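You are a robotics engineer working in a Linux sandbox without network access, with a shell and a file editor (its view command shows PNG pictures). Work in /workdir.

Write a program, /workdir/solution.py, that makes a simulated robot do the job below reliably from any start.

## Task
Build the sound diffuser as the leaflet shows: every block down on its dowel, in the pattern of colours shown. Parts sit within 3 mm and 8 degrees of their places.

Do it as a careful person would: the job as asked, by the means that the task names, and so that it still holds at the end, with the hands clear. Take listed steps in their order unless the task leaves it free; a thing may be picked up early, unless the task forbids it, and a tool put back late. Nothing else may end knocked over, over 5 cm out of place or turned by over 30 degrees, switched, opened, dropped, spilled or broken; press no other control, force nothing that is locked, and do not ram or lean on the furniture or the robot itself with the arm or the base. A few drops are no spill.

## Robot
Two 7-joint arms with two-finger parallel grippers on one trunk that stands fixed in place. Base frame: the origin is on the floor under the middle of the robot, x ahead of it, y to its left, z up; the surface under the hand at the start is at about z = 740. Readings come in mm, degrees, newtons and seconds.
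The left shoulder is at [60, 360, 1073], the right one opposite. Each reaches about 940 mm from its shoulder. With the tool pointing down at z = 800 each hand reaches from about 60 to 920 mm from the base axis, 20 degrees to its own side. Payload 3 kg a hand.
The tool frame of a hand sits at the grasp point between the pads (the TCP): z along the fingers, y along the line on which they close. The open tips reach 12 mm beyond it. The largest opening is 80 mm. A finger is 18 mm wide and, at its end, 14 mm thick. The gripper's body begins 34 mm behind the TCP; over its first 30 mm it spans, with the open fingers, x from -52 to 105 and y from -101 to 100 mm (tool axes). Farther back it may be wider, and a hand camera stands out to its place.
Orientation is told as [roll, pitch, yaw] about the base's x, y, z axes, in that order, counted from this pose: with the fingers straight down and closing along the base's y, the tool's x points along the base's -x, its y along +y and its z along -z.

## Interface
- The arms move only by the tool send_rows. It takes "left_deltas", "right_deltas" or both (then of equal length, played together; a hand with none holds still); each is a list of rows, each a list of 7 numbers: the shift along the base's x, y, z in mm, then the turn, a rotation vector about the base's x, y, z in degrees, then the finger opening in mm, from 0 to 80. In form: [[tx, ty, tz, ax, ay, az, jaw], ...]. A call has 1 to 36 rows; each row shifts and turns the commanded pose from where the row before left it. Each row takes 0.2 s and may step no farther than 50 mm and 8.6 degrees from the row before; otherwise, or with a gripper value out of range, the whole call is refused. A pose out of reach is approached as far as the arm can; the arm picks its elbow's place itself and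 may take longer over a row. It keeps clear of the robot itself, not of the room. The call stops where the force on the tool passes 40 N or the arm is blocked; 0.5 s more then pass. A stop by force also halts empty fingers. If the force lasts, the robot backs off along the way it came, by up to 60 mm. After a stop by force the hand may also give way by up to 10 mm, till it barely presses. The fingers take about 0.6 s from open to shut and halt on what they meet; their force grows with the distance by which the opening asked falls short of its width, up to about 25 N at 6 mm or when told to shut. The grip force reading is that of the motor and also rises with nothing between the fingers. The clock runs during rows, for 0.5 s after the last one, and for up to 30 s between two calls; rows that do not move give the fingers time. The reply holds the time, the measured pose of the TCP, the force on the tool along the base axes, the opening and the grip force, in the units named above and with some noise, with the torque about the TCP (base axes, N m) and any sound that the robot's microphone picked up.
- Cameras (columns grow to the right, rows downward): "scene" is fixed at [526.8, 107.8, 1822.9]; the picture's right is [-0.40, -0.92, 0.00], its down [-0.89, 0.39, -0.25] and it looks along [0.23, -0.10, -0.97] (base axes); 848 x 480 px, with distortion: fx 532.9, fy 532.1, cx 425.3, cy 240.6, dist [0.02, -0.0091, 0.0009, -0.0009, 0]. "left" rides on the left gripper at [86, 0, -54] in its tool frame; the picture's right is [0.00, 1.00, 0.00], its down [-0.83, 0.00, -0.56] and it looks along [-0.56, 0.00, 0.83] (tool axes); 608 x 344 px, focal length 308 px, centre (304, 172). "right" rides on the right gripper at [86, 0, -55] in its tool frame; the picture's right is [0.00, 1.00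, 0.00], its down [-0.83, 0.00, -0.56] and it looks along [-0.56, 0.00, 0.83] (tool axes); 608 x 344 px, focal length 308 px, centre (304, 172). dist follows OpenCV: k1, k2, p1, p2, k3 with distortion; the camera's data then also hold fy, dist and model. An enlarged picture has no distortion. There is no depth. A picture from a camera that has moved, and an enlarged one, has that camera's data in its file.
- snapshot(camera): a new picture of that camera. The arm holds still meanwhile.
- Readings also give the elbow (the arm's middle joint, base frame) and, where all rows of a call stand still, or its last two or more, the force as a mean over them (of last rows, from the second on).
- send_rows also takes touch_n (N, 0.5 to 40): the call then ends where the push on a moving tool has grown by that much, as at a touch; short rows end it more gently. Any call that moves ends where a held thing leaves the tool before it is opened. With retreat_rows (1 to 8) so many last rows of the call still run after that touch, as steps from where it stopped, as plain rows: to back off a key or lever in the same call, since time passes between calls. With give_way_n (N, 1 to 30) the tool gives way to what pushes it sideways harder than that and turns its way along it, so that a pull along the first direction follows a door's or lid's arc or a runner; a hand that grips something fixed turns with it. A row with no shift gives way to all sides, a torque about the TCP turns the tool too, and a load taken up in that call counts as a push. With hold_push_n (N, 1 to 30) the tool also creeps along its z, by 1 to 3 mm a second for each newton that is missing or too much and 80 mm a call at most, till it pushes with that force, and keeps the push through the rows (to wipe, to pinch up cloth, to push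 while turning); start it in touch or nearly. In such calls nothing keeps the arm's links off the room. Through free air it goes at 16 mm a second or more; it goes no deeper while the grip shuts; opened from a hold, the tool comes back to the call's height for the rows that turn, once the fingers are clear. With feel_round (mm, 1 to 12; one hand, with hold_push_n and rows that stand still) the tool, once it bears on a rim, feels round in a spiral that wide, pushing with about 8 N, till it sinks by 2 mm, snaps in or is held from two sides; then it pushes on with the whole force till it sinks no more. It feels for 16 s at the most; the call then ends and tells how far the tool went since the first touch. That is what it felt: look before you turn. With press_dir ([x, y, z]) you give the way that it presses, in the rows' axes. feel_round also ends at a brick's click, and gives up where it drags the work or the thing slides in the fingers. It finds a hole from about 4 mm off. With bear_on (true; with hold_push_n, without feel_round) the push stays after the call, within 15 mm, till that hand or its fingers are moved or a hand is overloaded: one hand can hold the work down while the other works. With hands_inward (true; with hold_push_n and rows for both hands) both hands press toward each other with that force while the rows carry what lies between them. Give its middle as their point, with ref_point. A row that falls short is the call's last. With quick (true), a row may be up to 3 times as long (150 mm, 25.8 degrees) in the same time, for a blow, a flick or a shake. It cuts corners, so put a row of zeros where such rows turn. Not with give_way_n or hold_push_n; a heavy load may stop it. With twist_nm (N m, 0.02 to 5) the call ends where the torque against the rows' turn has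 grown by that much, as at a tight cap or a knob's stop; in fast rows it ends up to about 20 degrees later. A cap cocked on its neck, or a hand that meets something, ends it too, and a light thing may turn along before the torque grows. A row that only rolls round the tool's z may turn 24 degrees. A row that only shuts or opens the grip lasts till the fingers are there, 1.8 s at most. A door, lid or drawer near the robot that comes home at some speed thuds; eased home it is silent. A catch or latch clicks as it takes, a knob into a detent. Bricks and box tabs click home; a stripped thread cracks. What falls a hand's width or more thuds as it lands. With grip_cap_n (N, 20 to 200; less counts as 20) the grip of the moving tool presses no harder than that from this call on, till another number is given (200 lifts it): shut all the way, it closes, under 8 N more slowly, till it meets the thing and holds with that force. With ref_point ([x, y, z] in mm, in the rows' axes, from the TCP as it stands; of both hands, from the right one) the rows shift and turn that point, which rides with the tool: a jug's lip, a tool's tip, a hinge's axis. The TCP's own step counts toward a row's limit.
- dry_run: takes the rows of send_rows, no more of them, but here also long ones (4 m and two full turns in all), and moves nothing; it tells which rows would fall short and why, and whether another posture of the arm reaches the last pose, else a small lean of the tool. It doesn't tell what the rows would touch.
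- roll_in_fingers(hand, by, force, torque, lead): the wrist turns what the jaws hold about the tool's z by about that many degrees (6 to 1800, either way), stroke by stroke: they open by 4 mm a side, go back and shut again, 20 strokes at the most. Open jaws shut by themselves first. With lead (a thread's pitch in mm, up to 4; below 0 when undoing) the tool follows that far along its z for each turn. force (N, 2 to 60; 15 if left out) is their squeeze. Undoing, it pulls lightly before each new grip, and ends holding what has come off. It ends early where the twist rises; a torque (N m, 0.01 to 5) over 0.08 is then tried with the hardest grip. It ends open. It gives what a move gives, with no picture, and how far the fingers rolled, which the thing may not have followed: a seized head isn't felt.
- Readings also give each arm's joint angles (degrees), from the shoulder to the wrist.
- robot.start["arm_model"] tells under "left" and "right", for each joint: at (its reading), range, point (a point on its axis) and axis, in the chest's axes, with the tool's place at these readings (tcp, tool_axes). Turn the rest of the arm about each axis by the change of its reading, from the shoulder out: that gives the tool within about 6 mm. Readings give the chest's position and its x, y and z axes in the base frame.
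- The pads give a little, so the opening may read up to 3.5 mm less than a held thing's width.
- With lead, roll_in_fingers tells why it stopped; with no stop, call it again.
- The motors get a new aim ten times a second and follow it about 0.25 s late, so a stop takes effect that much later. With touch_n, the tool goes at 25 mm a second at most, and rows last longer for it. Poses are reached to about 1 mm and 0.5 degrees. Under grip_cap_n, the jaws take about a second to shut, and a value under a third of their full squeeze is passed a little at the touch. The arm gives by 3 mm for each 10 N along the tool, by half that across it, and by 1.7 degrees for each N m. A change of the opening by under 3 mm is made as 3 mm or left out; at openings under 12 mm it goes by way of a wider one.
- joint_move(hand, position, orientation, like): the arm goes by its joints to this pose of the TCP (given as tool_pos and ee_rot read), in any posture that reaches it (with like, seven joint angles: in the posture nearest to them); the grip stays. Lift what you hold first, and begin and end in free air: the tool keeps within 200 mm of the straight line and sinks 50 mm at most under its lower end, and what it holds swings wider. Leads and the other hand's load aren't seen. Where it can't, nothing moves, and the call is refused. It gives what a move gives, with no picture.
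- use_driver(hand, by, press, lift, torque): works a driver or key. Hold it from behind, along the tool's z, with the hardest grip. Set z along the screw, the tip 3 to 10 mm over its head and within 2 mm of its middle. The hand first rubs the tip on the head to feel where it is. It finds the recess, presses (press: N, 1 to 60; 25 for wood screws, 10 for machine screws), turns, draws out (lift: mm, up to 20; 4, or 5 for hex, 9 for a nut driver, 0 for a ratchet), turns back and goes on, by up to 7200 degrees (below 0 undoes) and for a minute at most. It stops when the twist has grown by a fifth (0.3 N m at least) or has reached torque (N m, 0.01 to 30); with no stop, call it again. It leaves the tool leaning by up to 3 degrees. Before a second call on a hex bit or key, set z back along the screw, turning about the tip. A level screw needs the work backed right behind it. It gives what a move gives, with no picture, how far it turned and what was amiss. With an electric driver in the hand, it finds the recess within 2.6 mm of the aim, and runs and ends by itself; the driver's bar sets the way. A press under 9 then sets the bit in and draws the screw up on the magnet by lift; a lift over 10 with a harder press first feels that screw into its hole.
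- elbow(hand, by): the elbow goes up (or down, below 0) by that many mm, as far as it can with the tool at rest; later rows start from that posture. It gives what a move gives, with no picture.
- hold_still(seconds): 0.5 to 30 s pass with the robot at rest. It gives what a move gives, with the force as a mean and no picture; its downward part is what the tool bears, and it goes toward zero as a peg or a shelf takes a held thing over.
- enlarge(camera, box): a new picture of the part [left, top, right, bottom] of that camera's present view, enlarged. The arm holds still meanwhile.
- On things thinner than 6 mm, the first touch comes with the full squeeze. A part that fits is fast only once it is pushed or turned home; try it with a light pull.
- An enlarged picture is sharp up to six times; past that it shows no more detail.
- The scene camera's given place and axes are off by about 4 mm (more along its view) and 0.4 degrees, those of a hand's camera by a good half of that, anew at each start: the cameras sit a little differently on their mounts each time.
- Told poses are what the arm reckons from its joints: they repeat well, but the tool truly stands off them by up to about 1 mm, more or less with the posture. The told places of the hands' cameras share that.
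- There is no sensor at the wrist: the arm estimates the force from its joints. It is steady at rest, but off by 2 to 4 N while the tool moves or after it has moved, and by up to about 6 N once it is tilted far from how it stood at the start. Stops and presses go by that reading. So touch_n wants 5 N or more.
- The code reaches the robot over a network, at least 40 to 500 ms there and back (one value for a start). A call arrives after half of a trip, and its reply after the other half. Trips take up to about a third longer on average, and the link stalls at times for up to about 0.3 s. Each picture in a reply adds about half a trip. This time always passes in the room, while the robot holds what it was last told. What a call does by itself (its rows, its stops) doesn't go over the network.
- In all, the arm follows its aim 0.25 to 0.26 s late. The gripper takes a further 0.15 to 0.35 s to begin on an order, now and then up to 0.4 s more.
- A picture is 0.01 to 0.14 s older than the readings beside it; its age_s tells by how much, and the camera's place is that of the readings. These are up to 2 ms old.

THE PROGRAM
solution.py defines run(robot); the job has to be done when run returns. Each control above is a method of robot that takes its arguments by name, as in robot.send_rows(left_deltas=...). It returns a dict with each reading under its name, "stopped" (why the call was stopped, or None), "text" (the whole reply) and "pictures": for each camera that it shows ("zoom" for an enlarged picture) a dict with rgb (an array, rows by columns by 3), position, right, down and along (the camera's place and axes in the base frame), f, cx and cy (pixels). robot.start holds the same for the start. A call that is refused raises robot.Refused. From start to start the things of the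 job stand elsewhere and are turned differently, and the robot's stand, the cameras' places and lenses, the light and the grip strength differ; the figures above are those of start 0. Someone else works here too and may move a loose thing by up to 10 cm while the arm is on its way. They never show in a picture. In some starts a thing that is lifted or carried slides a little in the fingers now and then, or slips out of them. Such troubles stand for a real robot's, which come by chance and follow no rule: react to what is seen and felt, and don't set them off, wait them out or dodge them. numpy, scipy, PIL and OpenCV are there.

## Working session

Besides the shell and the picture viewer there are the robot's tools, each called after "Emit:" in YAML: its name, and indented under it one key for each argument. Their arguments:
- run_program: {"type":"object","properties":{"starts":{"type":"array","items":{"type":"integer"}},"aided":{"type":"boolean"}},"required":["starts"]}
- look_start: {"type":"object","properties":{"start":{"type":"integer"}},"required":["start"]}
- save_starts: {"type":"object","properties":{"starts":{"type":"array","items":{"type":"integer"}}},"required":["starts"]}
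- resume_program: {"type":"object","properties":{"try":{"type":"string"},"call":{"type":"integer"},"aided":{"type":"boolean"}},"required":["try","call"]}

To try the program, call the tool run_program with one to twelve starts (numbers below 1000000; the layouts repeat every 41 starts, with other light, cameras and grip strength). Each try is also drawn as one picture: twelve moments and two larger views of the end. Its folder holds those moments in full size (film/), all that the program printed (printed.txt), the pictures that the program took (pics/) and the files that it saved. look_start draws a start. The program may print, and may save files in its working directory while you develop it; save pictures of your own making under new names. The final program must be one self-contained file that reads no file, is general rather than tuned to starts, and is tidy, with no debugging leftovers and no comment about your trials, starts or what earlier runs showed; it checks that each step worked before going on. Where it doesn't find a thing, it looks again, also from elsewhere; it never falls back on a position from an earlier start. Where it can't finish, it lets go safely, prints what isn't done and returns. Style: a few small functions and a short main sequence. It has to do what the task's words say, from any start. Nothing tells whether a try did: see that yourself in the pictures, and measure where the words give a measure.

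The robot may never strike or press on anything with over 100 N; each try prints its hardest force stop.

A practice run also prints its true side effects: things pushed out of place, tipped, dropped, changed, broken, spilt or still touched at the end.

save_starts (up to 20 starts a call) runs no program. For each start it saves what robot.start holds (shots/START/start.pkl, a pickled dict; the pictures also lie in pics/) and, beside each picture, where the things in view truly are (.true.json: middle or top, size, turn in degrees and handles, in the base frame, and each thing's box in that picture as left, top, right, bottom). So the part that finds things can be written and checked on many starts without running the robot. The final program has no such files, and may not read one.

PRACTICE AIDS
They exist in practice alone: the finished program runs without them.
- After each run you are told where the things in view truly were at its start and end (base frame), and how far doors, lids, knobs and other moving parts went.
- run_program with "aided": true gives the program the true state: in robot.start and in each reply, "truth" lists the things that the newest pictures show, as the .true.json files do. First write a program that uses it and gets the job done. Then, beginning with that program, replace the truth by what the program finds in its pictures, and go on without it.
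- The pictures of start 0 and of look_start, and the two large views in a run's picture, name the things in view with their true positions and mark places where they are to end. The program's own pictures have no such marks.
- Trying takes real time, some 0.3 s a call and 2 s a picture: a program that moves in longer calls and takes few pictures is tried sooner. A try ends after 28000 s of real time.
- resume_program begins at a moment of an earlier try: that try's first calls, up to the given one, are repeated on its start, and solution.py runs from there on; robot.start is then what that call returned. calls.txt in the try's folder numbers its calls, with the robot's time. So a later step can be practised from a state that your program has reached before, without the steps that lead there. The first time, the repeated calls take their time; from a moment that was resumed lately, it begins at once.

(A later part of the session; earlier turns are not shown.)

View /workdir/view/a.png

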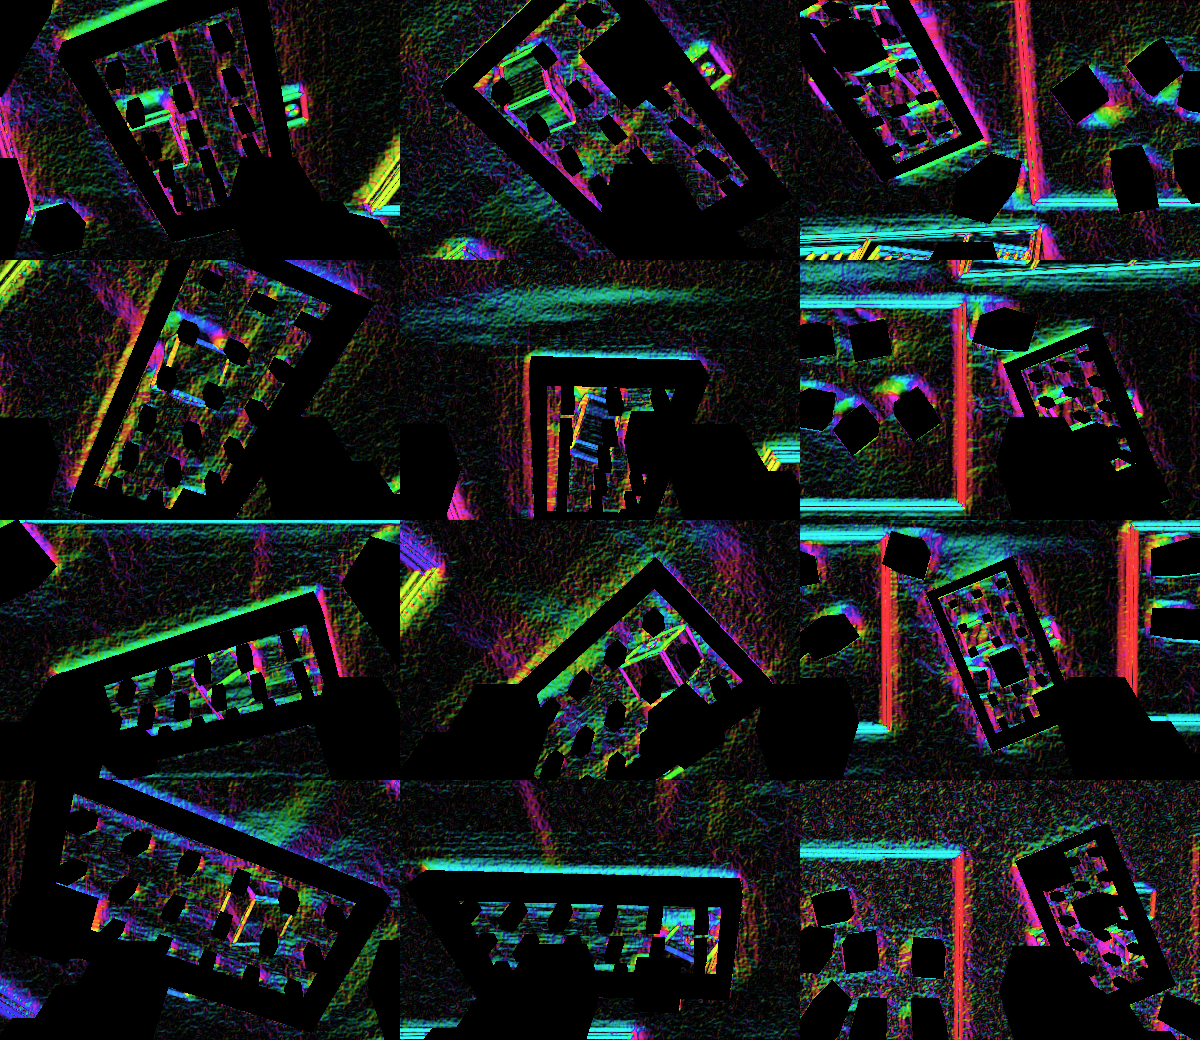

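```bash
cd /workdir; ls; ls src dev runs; wc -l src/*; cat dev/build.sh; cat src/a_geometry.py
```

```text
dev
pics
runs
shots
solution.py
src
src_bak_1405
start0
view
dev:
__pycache__
_all.py
brief.sh
build.sh
cols.pkl
colstats.py
data.py
det.py
env.py
fits.pkl
geo.py
geo2.py
held.pkl
lib.py
mont.py
padX.npy
reach.py
stats.py
t_align.py
t_align2.py
t_col.py
t_det.py
t_edge.py
t_find.py
t_frame.py
t_held.py
t_hold.py
t_hold2.py
t_hold3.py
t_hold4.py
t_lab.py
t_leaf.py
t_pad.py
t_pad2.py
t_pads.py
t_plan.py
t_plans.py
t_ply.py
t_refits.py
t_right.py
t_show.py
t_stray.py
t_tone.py
t_wall.py
t_why.py
tab_101.pkl
tab_106.pkl
tab_108.pkl
tab_110.pkl
tab_112.pkl
tab_115.pkl
tab_118.pkl
tab_82.pkl
tab_85.pkl
tab_89.pkl
tab_91.pkl
tab_94.pkl
vis.py

runs:
002_start1
004_start0
005_start0
006_start0
007_start0
008_start41
008_start42
008_start44
008_start46
008_start50
008_start52
008_start54
008_start58
008_start67
008_start71
008_start74
008_start77
009_start101
009_start106
009_start108
009_start110
009_start112
009_start115
009_start118
009_start82
009_start85
009_start89
009_start91
009_start94
010_start0
011_start0
011_start1
011_start2
011_start3
012_start1
013_start0
014_start2
014_start3
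015_start3
015_start4
015_start5
015_start6
016_start5
016_start7

src:
a_geometry.py
b_pictures.py
c_finding.py
d_leaflet.py
e_arm.py
f_planning.py
g_actions.py
z_debug.py
  188 src/a_geometry.py
  184 src/b_pictures.py
  246 src/c_finding.py
   61 src/d_leaflet.py
   88 src/e_arm.py
  210 src/f_planning.py
  327 src/g_actions.py
  108 src/z_debug.py
 1412 total
#!/bin/bash
cd /workdir
if [ "$1" = dbg ]; then cat src/[a-z]_*.py > solution.py; [ -n "$2" ] && sed -i "s/^DROPS = {}/DROPS = $2/" solution.py; else cat src/[a-y]_*.py > solution.py; fi
python3 -c "import ast;ast.parse(open('solution.py').read())" && wc -l solution.py; python3 -m pyflakes solution.py 2>/dev/null | grep -v "redefinition\|z_debug" | head
"""Builds the sound diffuser: reads the leaflet, then sets each block on its dowel.

Everything is modelled as boxes in the base frame (mm, degrees). A hand's frame has its
origin at the TCP, z back up the fingers, y along their closing line and the camera at -x.
"""
import itertools
from dataclasses import dataclass, field, replace

import cv2
import numpy as np
from numpy.linalg import inv, norm
from scipy.ndimage import uniform_filter
from scipy.spatial.transform import Rotation
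from scipy.special import expit

TABLE, TRAY_FLOOR, TRAY_RIM = 740., 748., 754.
WIDTH = 40.
HEIGHT = {'cream': 30., 'orange': 55., 'blue': 80., 'brown': 105.}  # in the leaflet's order
ROWS, COLUMNS, PITCH = 3, 6, 41.2
FRAME_HALF, RIM = np.array([134., 72.2]), 10.
FLOOR_TOP, RIM_TOP, DOWEL_TOP = 15., 22.5, 31.  # above the table
CELLS = list(itertools.product(range(ROWS), range(COLUMNS)))  # row 0 is at the hanger

# Colours against the table's grey: means and spreads of log R/G, log G/B, log brightness.
PALETTE = {
    'table': ((0, -.02, -.1), (.05, .07, .45)),
    'rim': ((.02, -.03, -1.1), (.08, .1, .35)),
    'paper': ((.04, .06, .55), (.05, .05, .2)),
    'felt': ((-.27, .17, -.1), (.08, .08, .4)),
    'wall': ((.75, -.45, -1.), (.15, .15, .4)),
    'brass': ((.26, .9, .25), (.05, .17, .4)),
    'cream': ((.12, .29, .3), (.055, .07, .4)),
    'orange': ((.5, .78, .1), (.08, .2, .45)),
    'blue': ((-.34, -.23, -.25), (.11, .07, .45)),
    'brown': ((.32, .28, -.65), (.1, .1, .35))}
UNSEEN = 255
SURE = .35  # least product of matching edges, matching colour and contrast for a block
MAP_STEP = 3.
MAP = np.stack(np.meshgrid(np.arange(270, 1050, MAP_STEP), np.arange(-690, 690, MAP_STEP),
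                           indexing='ij'), -1)

PATIENCE = 6  # setbacks in a row before giving up
HOPELESS = -1000.
FOLDED, STRETCH = 185., 700.  # nearest and farthest that a wrist is taken from its shoulder
APPROACH, RELEASE, RIM_OPENING = 50., 45., 28.  # finger openings
NUDGES = 1.3 * np.array([(0, 0, 0), (1, 1, 0), (-1, -1, 0), (1, -1, 0), (-1, 1, 0)])
# x, y towards the hand's own side, z, pitch, yaw
VIEWPOINTS = ((600, 300, 1150, 34, 0), (720, 300, 1080, 15, 0), (730, 300, 1130, 34, 180),
              (680, 80, 1150, 34, 180))


class Setback(Exception):
    """A step did not work out; the table has to be looked over again."""


def require(condition, trouble):
    if not condition:
        raise Setback(trouble)


# ---------------------------------------------------------------- geometry

def pose(position=(0, 0, 0), angles=(0, 0, 0)):
    matrix = np.eye(4)
    matrix[:3, :3] = Rotation.from_euler('xyz', angles, degrees=True).as_matrix()
    matrix[:3, 3] = position
    return matrix


def turned(yaw):
    return pose(angles=(0, 0, yaw))


def raised(at, height):
    return pose((0, 0, height)) @ at


def at_height(at, z):
    return raised(at, z - at[2, 3])


def angles_of(at):
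    return Rotation.from_matrix(at[..., :3, :3]).as_euler('xyz', degrees=True)


def apply(at, points):
    return np.asarray(points, float) @ at[:3, :3].T + at[:3, 3]


def upright(at, z):
    return pose((*at[:2, 3], z), (0, 0, angles_of(at)[2]))


def lean(poses):
    return np.degrees(np.arccos(poses[..., 2, 2].clip(-1, 1)))


def unit(vectors):
    return vectors / norm(vectors, axis=-1, keepdims=True)


@dataclass(eq=False)
class Box:
    kind: str
    at: np.ndarray
    half: np.ndarray
    radius: float = 0.

    @property
    def centre(self):
        return self.at[:3, 3]

    @property
    def corners(self):
        return apply(self.at, np.array(list(itertools.product((-1, 1), repeat=3))) * self.half)


def span(kind, corner, opposite, radius=0.):
    corner, opposite = np.array(corner, float), np.array(opposite, float)
    return Box(kind, pose((corner + opposite) / 2), abs(opposite - corner) / 2, radius)


def moved(boxes, motion):
    return [replace(box, at=motion @ box.at) for box in boxes]


def block_at(colour, at):
    return Box(colour, at, np.array([WIDTH, WIDTH, HEIGHT[colour]]) / 2, 1.)


def cell_pose(cell, height):
    row, column = cell
    return pose(((column - (COLUMNS - 1) / 2) * PITCH, ((ROWS - 1) / 2 - row) * PITCH, height))


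def seat(cell, colour):
    return cell_pose(cell, FLOOR_TOP + HEIGHT[colour] / 2)


def rim_boxes(a, b, top):
    return [box for s in (-1, 1) for box in (span('rim', (-a, s * (b - RIM), 3), (a, s * b, top), .3),
                                             span('rim', (s * (a - RIM), -b, 3), (s * a, b, top), .3))]


def tray_boxes(trays):
    return trays + [box for tray in trays for box in moved(rim_boxes(*tray.half[:2], TRAY_RIM - TABLE), tray.at)]


def frame_boxes(placed):
    """The frame, hanger at +y, with the blocks that are in it."""
    a, b = FRAME_HALF
    boxes = [span('floor', (RIM - a, RIM - b, 8), (a - RIM, b - RIM, FLOOR_TOP))] + rim_boxes(a, b, RIM_TOP)
    for cell in CELLS:
        boxes.append(block_at(placed[cell], seat(cell, placed[cell])) if cell in placed else
                     Box('dowel', cell_pose(cell, DOWEL_TOP - 10), np.array([4, 4, 10.]), 3.99))
    return boxes


def finger_boxes(opening, margin=0.):
    return [span('hand', (-10 - margin, s * (opening / 2 - margin), low - margin),
                 (10 + margin, s * (opening / 2 + thick + margin), high))
            for s in (-1, 1) for low, high, thick in ((-12, 5, 14), (5, 15, 20), (15, 34, 26))]


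def hand_boxes(opening):
    return finger_boxes(opening) + [span('hand', (-22, -102, 33), (22, 102, 115)),
                                    span('hand', (28, -17, 43), (55, 17, 88)),
                                    span('hand', (-110, -16, 46), (-28, 16, 95)),
                                    span('hand', (-55, -55, 95), (55, 55, 300))]


def gaps(poses, parts, obstacles):
    """Clearance [pose, obstacle] of a body whose parts lie along its own axes."""
    at = inv(poses)[:, None] @ np.array([box.at for box in obstacles])
    axes, half = at[..., :3, :3], np.array([box.half for box in obstacles])
    spread = np.einsum('nmij,mj->nmi', abs(axes), half)
    found = []
    for part in parts:
        offset = at[..., :3, 3] - part.centre
        theirs = abs(np.einsum('nmji,nmj->nmi', axes, offset)) - half - part.half @ abs(axes)
        found.append(np.maximum(abs(offset) - part.half - spread, theirs).max(2))
    return np.min(found, 0)


QUARTERS = np.array([turned(90 * k) for k in range(4)])
TABLE_TOP = span('table', (0, -1000, TABLE - 50), (1500, 1000, TABLE))
```

```bash
cd /workdir; cat src/b_pictures.py src/c_finding.py
```

```text
# ---------------------------------------------------------------- pictures

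def camera_pose(picture):
    at = np.eye(4)
    at[:3] = np.array([picture[key] for key in ('right', 'down', 'along', 'position')]).T
    return at


def table_grey(rgb):
    pixels = cv2.GaussianBlur(rgb[:250].astype(np.float32), (0, 0), 1).reshape(-1, 3) + 3
    red, blue = -np.diff(np.log(pixels)).T
    plain = (abs(red) < .25) & (abs(blue) < .25) & (red - blue > -.2) & (pixels.max(1) > 45)
    return np.median(pixels[plain], 0)


def colour_costs(rgb, grey):
    log = np.log((rgb + 3) / grey)
    tone = np.concatenate([-np.diff(log), log.max(-1, keepdims=True)], -1)
    return {name: (((tone - mean) / spread) ** 2).sum(-1) + 2 * np.log(spread).sum()
            for name, (mean, spread) in PALETTE.items()}


class View:
    """A hand camera's picture, with its geometry and a colour name for each pixel."""

    def __init__(self, picture, camera, hand, opening, grey):
        self.hand, self.eye, self.focal, self.grey = hand, camera[:3, 3], picture['f'], grey
        lens = [[self.focal, 0, picture['cx'] - .5], [0, self.focal, picture['cy'] - .5], [0, 0, 1]]
        self.matrix = lens @ inv(camera)[:3]
        self.fingers = moved(finger_boxes(opening, 2), hand)
        self.rgb = cv2.GaussianBlur(picture['rgb'].astype(np.float32), (0, 0), .7)
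        self.light = cv2.GaussianBlur((picture['rgb'] / np.float32(255)) ** 2, (0, 0), .7)
        costs = colour_costs(cv2.GaussianBlur(self.rgb, (0, 0), .7), grey)
        self.labels = np.argmin(list(costs.values()), 0).astype(np.uint8)
        self.labels[self.covered(self.fingers)] = UNSEEN

    def project(self, points):
        image = points @ self.matrix[:, :3].T + self.matrix[:, 3]
        return image[..., :2] / np.maximum(image[..., 2:], 1)

    def rays(self, pixels):
        return unit(np.insert(pixels, 2, 1, -1) @ inv(self.matrix[:, :3]).T)

    def covered(self, boxes):
        mask = np.zeros_like(self.labels)
        for box in boxes:
            cv2.fillConvexPoly(mask, cv2.convexHull(self.project(box.corners).round().astype(np.int32)), 1)
        return mask > 0

    def shows(self, kinds):
        return np.isin(self.labels, [list(PALETTE).index(kind) for kind in kinds])

    def shows_at(self, points, kinds):
        pixels = self.project(points)
        columns, rows = pixels[self.inside(pixels)].round().astype(int).T
        return np.isin(self.labels[rows, columns], [list(PALETTE).index(kind) for kind in kinds])

    def inside(self, pixels):
        return ((pixels > 4) & (pixels < np.array(self.labels.shape[::-1]) - 5)).all(-1)


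def ray_depths(eye, points, boxes):
    """How far from the eye the ray to each point enters each box."""
    at, half = np.array([box.at for box in boxes]), np.array([box.half for box in boxes])
    start = np.einsum('mji,mj->mi', at[:, :3, :3], eye - at[:, :3, 3])
    way = np.einsum('mji,nj->nmi', at[:, :3, :3], unit(points - eye)) + 1e-9
    a, b = (-half - start) / way, (half - start) / way
    near, far = np.minimum(a, b).max(2), np.maximum(a, b).min(2)
    return np.where((near < far) & (near > 0), near, np.inf)


def outline(box, view, creases):
    """Points and outward normals along the silhouette of a box with rounded edges."""
    eye, core = apply(inv(box.at), view.eye), box.half - box.radius
    step = 4 * norm(eye) / view.focal
    points, normals = [np.zeros((0, 3))], [np.zeros((0, 3))]
    for k, s, t in itertools.product(range(3), (-1, 1), (-1, 1)):
        i, j = (k + 1) % 3, (k + 2) % 3
        facing = int(s * eye[i] > core[i]) + int(t * eye[j] > core[j])
        if facing == 1 or facing == 2 and creases and box.kind in HEIGHT:
            normal, edge = np.zeros(3), np.zeros((int(2 * core[k] / step), 3))
            normal[[i, j]] = eye[j] - t * core[j], s * core[i] - eye[i]
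            normal = unit(normal) * np.sign(s * normal[i] + t * normal[j])
            edge[:, [i, j]] = s * core[i], t * core[j]
            edge[:, k] = (np.arange(len(edge)) - (len(edge) - 1) / 2) * step
            bulge = normal if facing == 1 else np.sign(edge) * (np.arange(3) != k) * .7
            points.append(edge + bulge * box.radius)
            normals.append(np.tile(normal, (len(edge), 1)))
    return apply(box.at, np.vstack(points)), np.vstack(normals) @ box.at[:3, :3].T


def visible_outline(view, parts, others, creases=False):
    """The outline points of the parts that stand out against something else."""
    outlines = [outline(box, view, creases) for box in parts]
    owner = np.repeat(np.arange(len(parts)), [len(points) for points, _ in outlines])
    points, normals = map(np.vstack, zip(*outlines))
    boxes = parts + others + view.fingers
    kinds = np.array([box.kind for box in boxes])
    depth = norm(points - view.eye, axis=1)
    aside = normals * (2.5 * depth / view.focal)[:, None]
    inner, outer = (ray_depths(view.eye, points + s * aside, boxes) for s in (-1, 1))
    outer[np.arange(len(points)), owner] = np.inf
    distinct = (kinds[outer.argmin(1)] != kinds[owner]) | np.isinf(outer.min(1))
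    keep = (inner.argmin(1) == owner) & (outer.min(1) > depth - 4) & distinct
    keep &= view.inside(view.project(points))
    return points[keep], normals[keep]


def edge_profiles(view, points, normals, reach):
    """Direction across the outline at each point, and the contrast there by half pixels."""
    pixels = view.project(points)
    along = unit(view.project(points + .1 * np.cross(normals, unit(points - view.eye))) - pixels)
    across = along[:, ::-1] * (1, -1)
    line = pixels[:, None] + np.arange(-reach - 1, reach + 1.1, .5)[:, None] * across[:, None]
    light = sum(cv2.remap(view.light, (line + t * along[:, None]).astype(np.float32), None,
                          cv2.INTER_LINEAR, borderMode=cv2.BORDER_REPLICATE) for t in (-2, 0, 2)) / 3
    change = (light[:, 4:] - light[:, :-4]) / (cv2.blur(light, (25, 1))[:, 2:-2] + .03)
    return across, norm(change - change.mean(2, keepdims=True) / 2, axis=2)


def coarse_step(slopes, profiles, reach):
    """Random search for the step that brings the most outline points on to edges."""
    random, step, free = np.random.default_rng(0), np.zeros(6), abs(slopes).max(0) > 1e-3
    for spread in (1.3, .6, .3, .12):
        soft = cv2.GaussianBlur(profiles / (profiles + .15), (0, 0), max(1.5, spread * reach / 5),
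                                sigmaY=.01)
        tries = np.vstack([step, step + random.normal(size=(2000, 6)) * spread * free])
        index = np.clip(np.rint(2 * (slopes @ tries.T + reach)).astype(int), 0, 4 * reach)
        scores = np.take_along_axis(soft, index, 1).mean(0) - .002 * (tries ** 2).sum(1)
        step = tries[scores.argmax()]
    return step


def fine_step(slopes, profiles, reach, so_far):
    """Robust least squares on the strongest edges; also the share of points that lie on one."""
    index = np.clip(profiles.argmax(1), 1, profiles.shape[1] - 2)
    a, b, c = (profiles[np.arange(len(index)), index + k] for k in (-1, 0, 1))
    offset = (index + np.clip((a - c) / (2 * (a - 2 * b + c) - 1e-9), -.5, .5)) / 2 - reach
    strength, step = b * (b >= np.maximum(a, c)), np.zeros(6)
    for scale in (reach / 2, reach / 3, .5, .5):
        weight = 4 * strength ** 2 / (strength ** 2 + .01)
        weighted = slopes.T * weight / (1 + ((offset - slopes @ step) / scale) ** 2) ** 2
        step = np.linalg.solve(weighted @ slopes + np.eye(6), weighted @ offset - so_far)
    return step, np.mean((strength > .05) & (abs(offset - slopes @ step) < 1.2))


def fit(views, parts, at, doubt, others=(), reach=10):
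    """Pose of a body, guessed as `at` give or take `doubt`, and how well its edges match."""
    change, support = np.zeros(6), 0.

    def posed(units):
        return at @ pose(*(units * doubt).reshape(2, 3))

    for stage, search in enumerate((reach, 4, 2, 2)):
        now, slopes, profiles = posed(change), [], []
        nudges = [posed(change + .01 * axis) @ inv(now) for axis in np.eye(6)]
        for view in views:
            points, normals = visible_outline(view, moved(parts, now), list(others))
            if len(points):
                across, profile = edge_profiles(view, points, normals, search)
                shifts = [view.project(apply(n, points)) - view.project(points) for n in nudges]
                slopes.append(100 * (shifts * across).sum(2).T)
                profiles.append(profile)
        if sum(map(len, slopes)) < 12:
            return at, 0.
        if stage == 0:
            step = coarse_step(np.vstack(slopes), np.vstack(profiles), search)
        else:
            step, support = fine_step(np.vstack(slopes), np.vstack(profiles), search, change)
        change = change + step
    return posed(change), support


def true_mount(pictures, mount, grey):
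    """The camera's place on the hand, corrected by where it sees the open fingers' pads."""
    views = [View(picture, mount, np.eye(4), 80, grey) for picture in pictures]
    for view in views:
        view.fingers = [span('pad', (-12, -40, -17), (18, 40, 8))]
    pads = [span('pad', (-6.3, s * 30, -12), (13.5, s * 51.3, 2.6), .1) for s in (-1, 1)]
    guesses = [pose(depth * mount[:3, 2]) for depth in range(-9, 10, 3)]
    error, support = max((fit(views, pads, guess, (2, 2, 2, 0, 0, 0), reach=24) for guess in guesses),
                         key=lambda result: result[1])
    require(support > .5, 'the fingers do not show clearly')
    return inv(error) @ mount
# ---------------------------------------------------------------- finding things

def overhead(views, z, kinds, ignore=()):
    """Map of how far the views agree that the plane at height z shows one of these colours."""
    plane = np.array([[0, MAP_STEP, MAP[0, 0, 0]], [MAP_STEP, 0, MAP[0, 0, 1]], [0, 0, z], [0, 0, 1]])
    total = np.zeros((*MAP.shape[:2], 2), np.float32)
    for view in views:
        seen = (view.labels != UNSEEN) & ~view.shows(ignore)
        layers = cv2.warpPerspective(np.dstack([view.shows(kinds), seen]).astype(np.float32),
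                                     view.matrix @ plane, MAP.shape[1::-1], flags=cv2.WARP_INVERSE_MAP)
        slant = ((MAP - view.eye[:2]) ** 2).sum(2) / (view.eye[2] - z) ** 2
        total += layers / (1 + slant[..., None]) ** 2
    return total[..., 0] / (total[..., 1] + .01)


def matches(inner, outer, half, yaws, least):
    """Places and yaws, best first, of a rectangle filled in one map and bordered in another."""
    size = int((norm(half) + 10) / MAP_STEP)
    grid = (np.indices((2 * size + 1,) * 2).transpose(1, 2, 0) - size) * MAP_STEP
    scores = []
    for yaw in yaws:
        beyond = (abs(grid @ turned(yaw)[:2, :2]) - half).max(2)
        masks = beyond < -2, (beyond > 2) & (beyond < 8)
        scores.append(sum(cv2.filter2D(layer, -1, (mask / mask.sum()).astype(np.float32))
                          for layer, mask in zip((inner, outer), masks)))
    best, turn = np.max(scores, 0), np.argmax(scores, 0)
    while best.max() > least:
        index = np.unravel_index(best.argmax(), best.shape)
        yield MAP[index], yaws[turn[index]]
        best[norm(MAP - MAP[index], axis=2) < 30] = -1


def share(views, box, kinds, others=()):
    """How much of what is visible of a box has one of these colours."""
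    points = apply(box.at, np.random.default_rng(0).uniform(-.85, .85, (150, 3)) * box.half)
    hits = []
    for view in views:
        free = ray_depths(view.eye, points, [box, *others, *view.fingers]).argmin(1) == 0
        hits += list(view.shows_at(points[free], kinds))
    return np.mean(hits) if hits else 0.


def stands_out(views, block, others):
    """How much of a block's outline has another colour just outside it."""
    hits = []
    for view in views:
        points, normals = visible_outline(view, [block], others)
        aside = normals * (3.5 * norm(block.centre - view.eye) / view.focal)
        hits += list(~view.shows_at(points + aside, [block.kind]))
    return np.mean(hits) if hits else 0.


def find_trays(views):
    felt = (overhead(views, TRAY_FLOOR, ['felt'], HEIGHT) > .5).astype(np.uint8)
    felt = cv2.morphologyEx(felt, cv2.MORPH_OPEN, np.ones((5, 5)))
    felt = cv2.morphologyEx(felt, cv2.MORPH_CLOSE, np.ones((15, 15)))
    trays = []
    for contour in cv2.findContours(felt, cv2.RETR_EXTERNAL, cv2.CHAIN_APPROX_NONE)[0]:
        centre, size, yaw = cv2.minAreaRect(np.float32(MAP[contour[:, 0, 1], contour[:, 0, 0]]))
        if min(size) > 120:
            half = np.append(np.array(size) / 2 + 10, TRAY_FLOOR - TABLE)
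            trays.append(Box('tray', pose((*centre, TABLE), (0, 0, yaw)), half))
    return trays


def find_ground(views):
    """Map of where a block can stand: bare table or felt all round."""
    bare = overhead(views, TABLE + 4, ['table', 'paper', 'felt']) > .7
    return cv2.erode(bare.astype(np.uint8), cv2.getStructuringElement(cv2.MORPH_ELLIPSE, (25, 25)),
                     borderValue=0) > 0


def level(point, trays):
    """Height of the surface at a point of the table."""
    inside = any((abs(apply(inv(t.at), (*point[:2], TABLE))) < t.half).all() for t in trays)
    return TRAY_FLOOR if inside else TABLE


def find_frame(views, placed, *guesses):
    """The frame's pose; its brass hanger tells which way round it lies."""
    wood = overhead(views, TABLE + FLOOR_TOP + 4, HEIGHT)
    border = overhead(views, TABLE + FLOOR_TOP + 4, ['rim']) - wood
    for place, yaw in itertools.islice(matches(wood, border, FRAME_HALF - RIM, range(0, 180, 3), .3), 3):
        guesses += tuple(pose((*place, TABLE), (0, 0, yaw + flip)) for flip in (0, 180))
    hanger = span('hanger', (-12, FRAME_HALF[1] + 4, 3), (12, FRAME_HALF[1] + 20, 5))
    parts, found = frame_boxes(placed), []
    for guess in guesses:
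        at, support = fit(views, parts, guess, (4, 4, 0, 0, 0, 2))
        brass = share(views, moved([hanger], at)[0], ['brass', 'orange'], moved(parts, at))
        if support > .4 and (brass > .25 or placed):
            found.append((support + brass / 3, at))
    require(found, 'the frame is not in sight')
    return max(found, key=lambda entry: entry[0])[1]


def aim_error(views, frame):
    """A camera's turn about the TCP, from how its pictures from opposite sides miss the frame."""
    turns = []
    for view in views:
        parts = moved(frame_boxes({}), inv(view.hand) @ frame)
        at, support = fit([view], parts, view.hand, (0, 0, 0, .4, .4, .4))
        if support > .6:
            turns.append(angles_of(inv(view.hand) @ at))
    return pose(angles=np.mean(turns, 0)) if len(turns) > 2 else np.eye(4)


def standing_guesses(views, colour, trays):
    taller = [other for other in HEIGHT if HEIGHT[other] > HEIGHT[colour]]
    solid = np.minimum(overhead(views, TABLE + 4 + HEIGHT[colour], [colour], taller),
                       overhead(views, TRAY_FLOOR + 4, HEIGHT))
    for place, yaw in matches(solid, -solid, np.full(2, WIDTH / 2), range(0, 90, 9), .35):
        yield block_at(colour, pose((*place, level(place, trays) + HEIGHT[colour] / 2), (0, 0, yaw)))


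def refit(views, block, doubt, others=(), reach=10):
    """The block laid on its edges in the views; doubt is along the base's axes."""
    spot = pose(block.centre)
    at, support = fit(views, moved([block], inv(spot)), spot, doubt, others, reach)
    return moved([block], at @ inv(spot))[0], support


def likeliest(views, guesses, doubt, others):
    """How sure the best of some guesses at one block is once it is fitted, and that block."""
    block, support = max((refit(views, guess, doubt, others, 6) for guess in guesses),
                         key=lambda result: result[1])
    return support * share(views, block, [block.kind], others) * stands_out(views, block, others), block


def still_there(views, block, others):
    sureness, seen = likeliest(views, [block], (3, 3, 0, 0, 0, 5), others)
    return sureness > SURE and norm(seen.centre - block.centre) < 6


def looks_seated(views, block, others):
    """False where the block's colour is not in its place, or its edges show it standing proud."""
    seen, support = refit(views, block, (.5, .5, 6, 0, 0, 1), others, 16)
    proud = support > .6 and seen.centre[2] - block.centre[2] > 5
    return not proud and share(views, block, [block.kind], others) > .15


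def apart(block, others):
    return gaps(block.at[None], moved([block], inv(block.at)), others).min()


def find_standing(views, wanted, trays, fixed):
    """The blocks that stand on the table and the trays, tall ones first as they hide the others."""
    blocks = []
    for colour in reversed(HEIGHT):
        guesses = [g for g in standing_guesses(views, colour, trays) if apart(g, fixed + blocks) > -8]
        rated = [likeliest(views, [guess, replace(guess, at=guess.at @ turned(45))], (3, 3, 0, 0, 0, 10),
                           fixed + blocks + [g for g in guesses if norm(g.centre - guess.centre) > 45])
                 for guess in guesses]
        found = []
        for sureness, block in sorted(rated, key=lambda entry: -entry[0]):
            if sureness > SURE and len(found) < wanted[colour] and apart(block, fixed + blocks + found) > -4:
                found.append(block)
        blocks += found
    return blocks


def plywood(view, known):
    """The pixels named cream that show the frame's floor, which is a shade redder than the blocks."""
    floor = view.covered(box for box in known if box.kind == 'floor') & view.shows(['cream'])
    floor &= ~view.covered(box for box in known if box.kind == 'cream')
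    redness = cv2.GaussianBlur(np.log((view.rgb[..., 0] + 3) / (view.rgb[..., 1] + 3)), (0, 0), 1.5)
    return floor & (redness > np.median(redness[floor]) - .03) if floor.any() else floor


def evidence(view, colour, known):
    """Per pixel: 1 for this colour where no known thing explains it, below 0 for anything else."""
    shown = view.shows([colour])
    score = np.where(shown, 1, np.where(view.shows(['table', 'felt', 'paper']), -1, -.3))
    score[view.covered(known + view.fingers) & ~shown] = 0
    score[view.covered(box for box in known if box.kind == colour)] = 0
    return np.pad(cv2.GaussianBlur(score, (0, 0), 1.5), 1)


def agreement(views, scores, points):
    """The mean evidence at each point over the views that take it in."""
    total, count = 0, 1
    for view, score in zip(views, scores):
        pixels = view.project(points)
        columns, rows = np.moveaxis((pixels + 1.5).clip(0, np.array(score.shape[::-1]) - 1).astype(int), -1, 0)
        total, count = total + score[rows, columns], count + view.inside(pixels)
    return total / count


def stray_spots(views, colour, known, near):
    """Places, likeliest first, where a block of this colour may be in any attitude."""
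    points = np.stack([np.insert(MAP[::3, ::3], 2, z, 2) for z in np.arange(TABLE + 12, TABLE + 150, 9)])
    solid = agreement(views, [evidence(view, colour, known) for view in views], points)
    score = uniform_filter(solid, 3) - uniform_filter(solid, (3, 13, 13)).clip(0) - (points[..., 2] - TABLE) / 600
    if near is not None:
        score -= norm(points[..., :2] - near[:2], axis=-1).clip(50, 300) / 500
    while True:
        spot = points[np.unravel_index(score.argmax(), score.shape)]
        score[norm(points[..., :2] - spot[:2], axis=-1) < 70] = -np.inf
        yield spot


def stray_guesses(views, colour, spot, known):
    """Blocks near the spot, in any attitude, that keep within the colour in all the views."""
    random, scores = np.random.default_rng(0), [evidence(view, colour, known) for view in views]
    hull = np.array(list(itertools.product((-.9, 0, .9), repeat=3))) * block_at(colour, None).half
    poses = pose(spot)[None]
    for count, shift, turn in ((6000, 18, 180), (80, 6, 14), (80, 4, 10), (80, 2, 5), (80, 1, 3)):
        nudges = np.tile(np.eye(4), (len(poses) * count, 1, 1))
        nudges[:, :3, 3] = random.normal(0, shift, (len(nudges), 3))
        nudges[:, :3, :3] = Rotation.from_rotvec(random.normal(0, turn, (len(nudges), 3)), True).as_matrix()
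        nudges[::count] = np.eye(4)
        tries = poses.repeat(count, 0) @ nudges
        points = hull @ tries[:, :3, :3].transpose(0, 2, 1) + tries[:, None, :3, 3]
        rating = agreement(views, scores, points).mean(1) - (TABLE - points[..., 2].min(1)).clip(0) / 20
        best = rating.reshape(60, -1).argmax(1) + np.arange(60) * (len(rating) // 60)
        poses = tries[best[rating[best].argsort()[::-1]]]
    guesses = []
    for block in (block_at(colour, at) for at in poses):
        if all(norm(block.corners[:, None] - other.corners, axis=2).min(1).mean() > 4 for other in guesses):
            guesses.append(block)
    return guesses[:8]


def hole_sign(views, block, others):
    """Above 0 where the underside is seen to have the hole, below 0 where it is seen plain."""
    ring = np.array([turned(angle)[:3, 0] for angle in range(0, 360, 45)])
    points = apply(block.at, np.vstack([2 * ring, 11 * ring]) - (0, 0, block.half[2]))
    signs = [0]
    for view in views:
        facing = unit(points[0] - view.eye) @ block.at[:3, 2]
        free = ray_depths(view.eye, points, [block, *others, *view.fingers]).argmin(1) == 0
        pixels = view.project(points)
        if facing > .3 and free.all() and view.inside(pixels).all():
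            light = view.rgb[tuple(pixels.round().astype(int).T[::-1])].sum(1) + 10
            signs.append(facing * (.85 - np.sort(light[:8])[2] / np.median(light[8:])))
    return sum(signs)


def find_stray(views, colour, spot, known):
    """The block near the spot, its z axis pointing away from its hole, or None."""
    sureness, block = likeliest(views, stray_guesses(views, colour, spot, known), (2, 2, 2, 5, 5, 5), known)
    if sureness < SURE or apart(block, [box for box in known if box.kind in HEIGHT] + [TABLE_TOP]) < -5:
        return None
    ways = [block, replace(block, at=block.at @ pose(angles=(180, 0, 0)))]
    return max(ways, key=lambda way: hole_sign(views, way, known) + way.at[2, 2] / 100)
```

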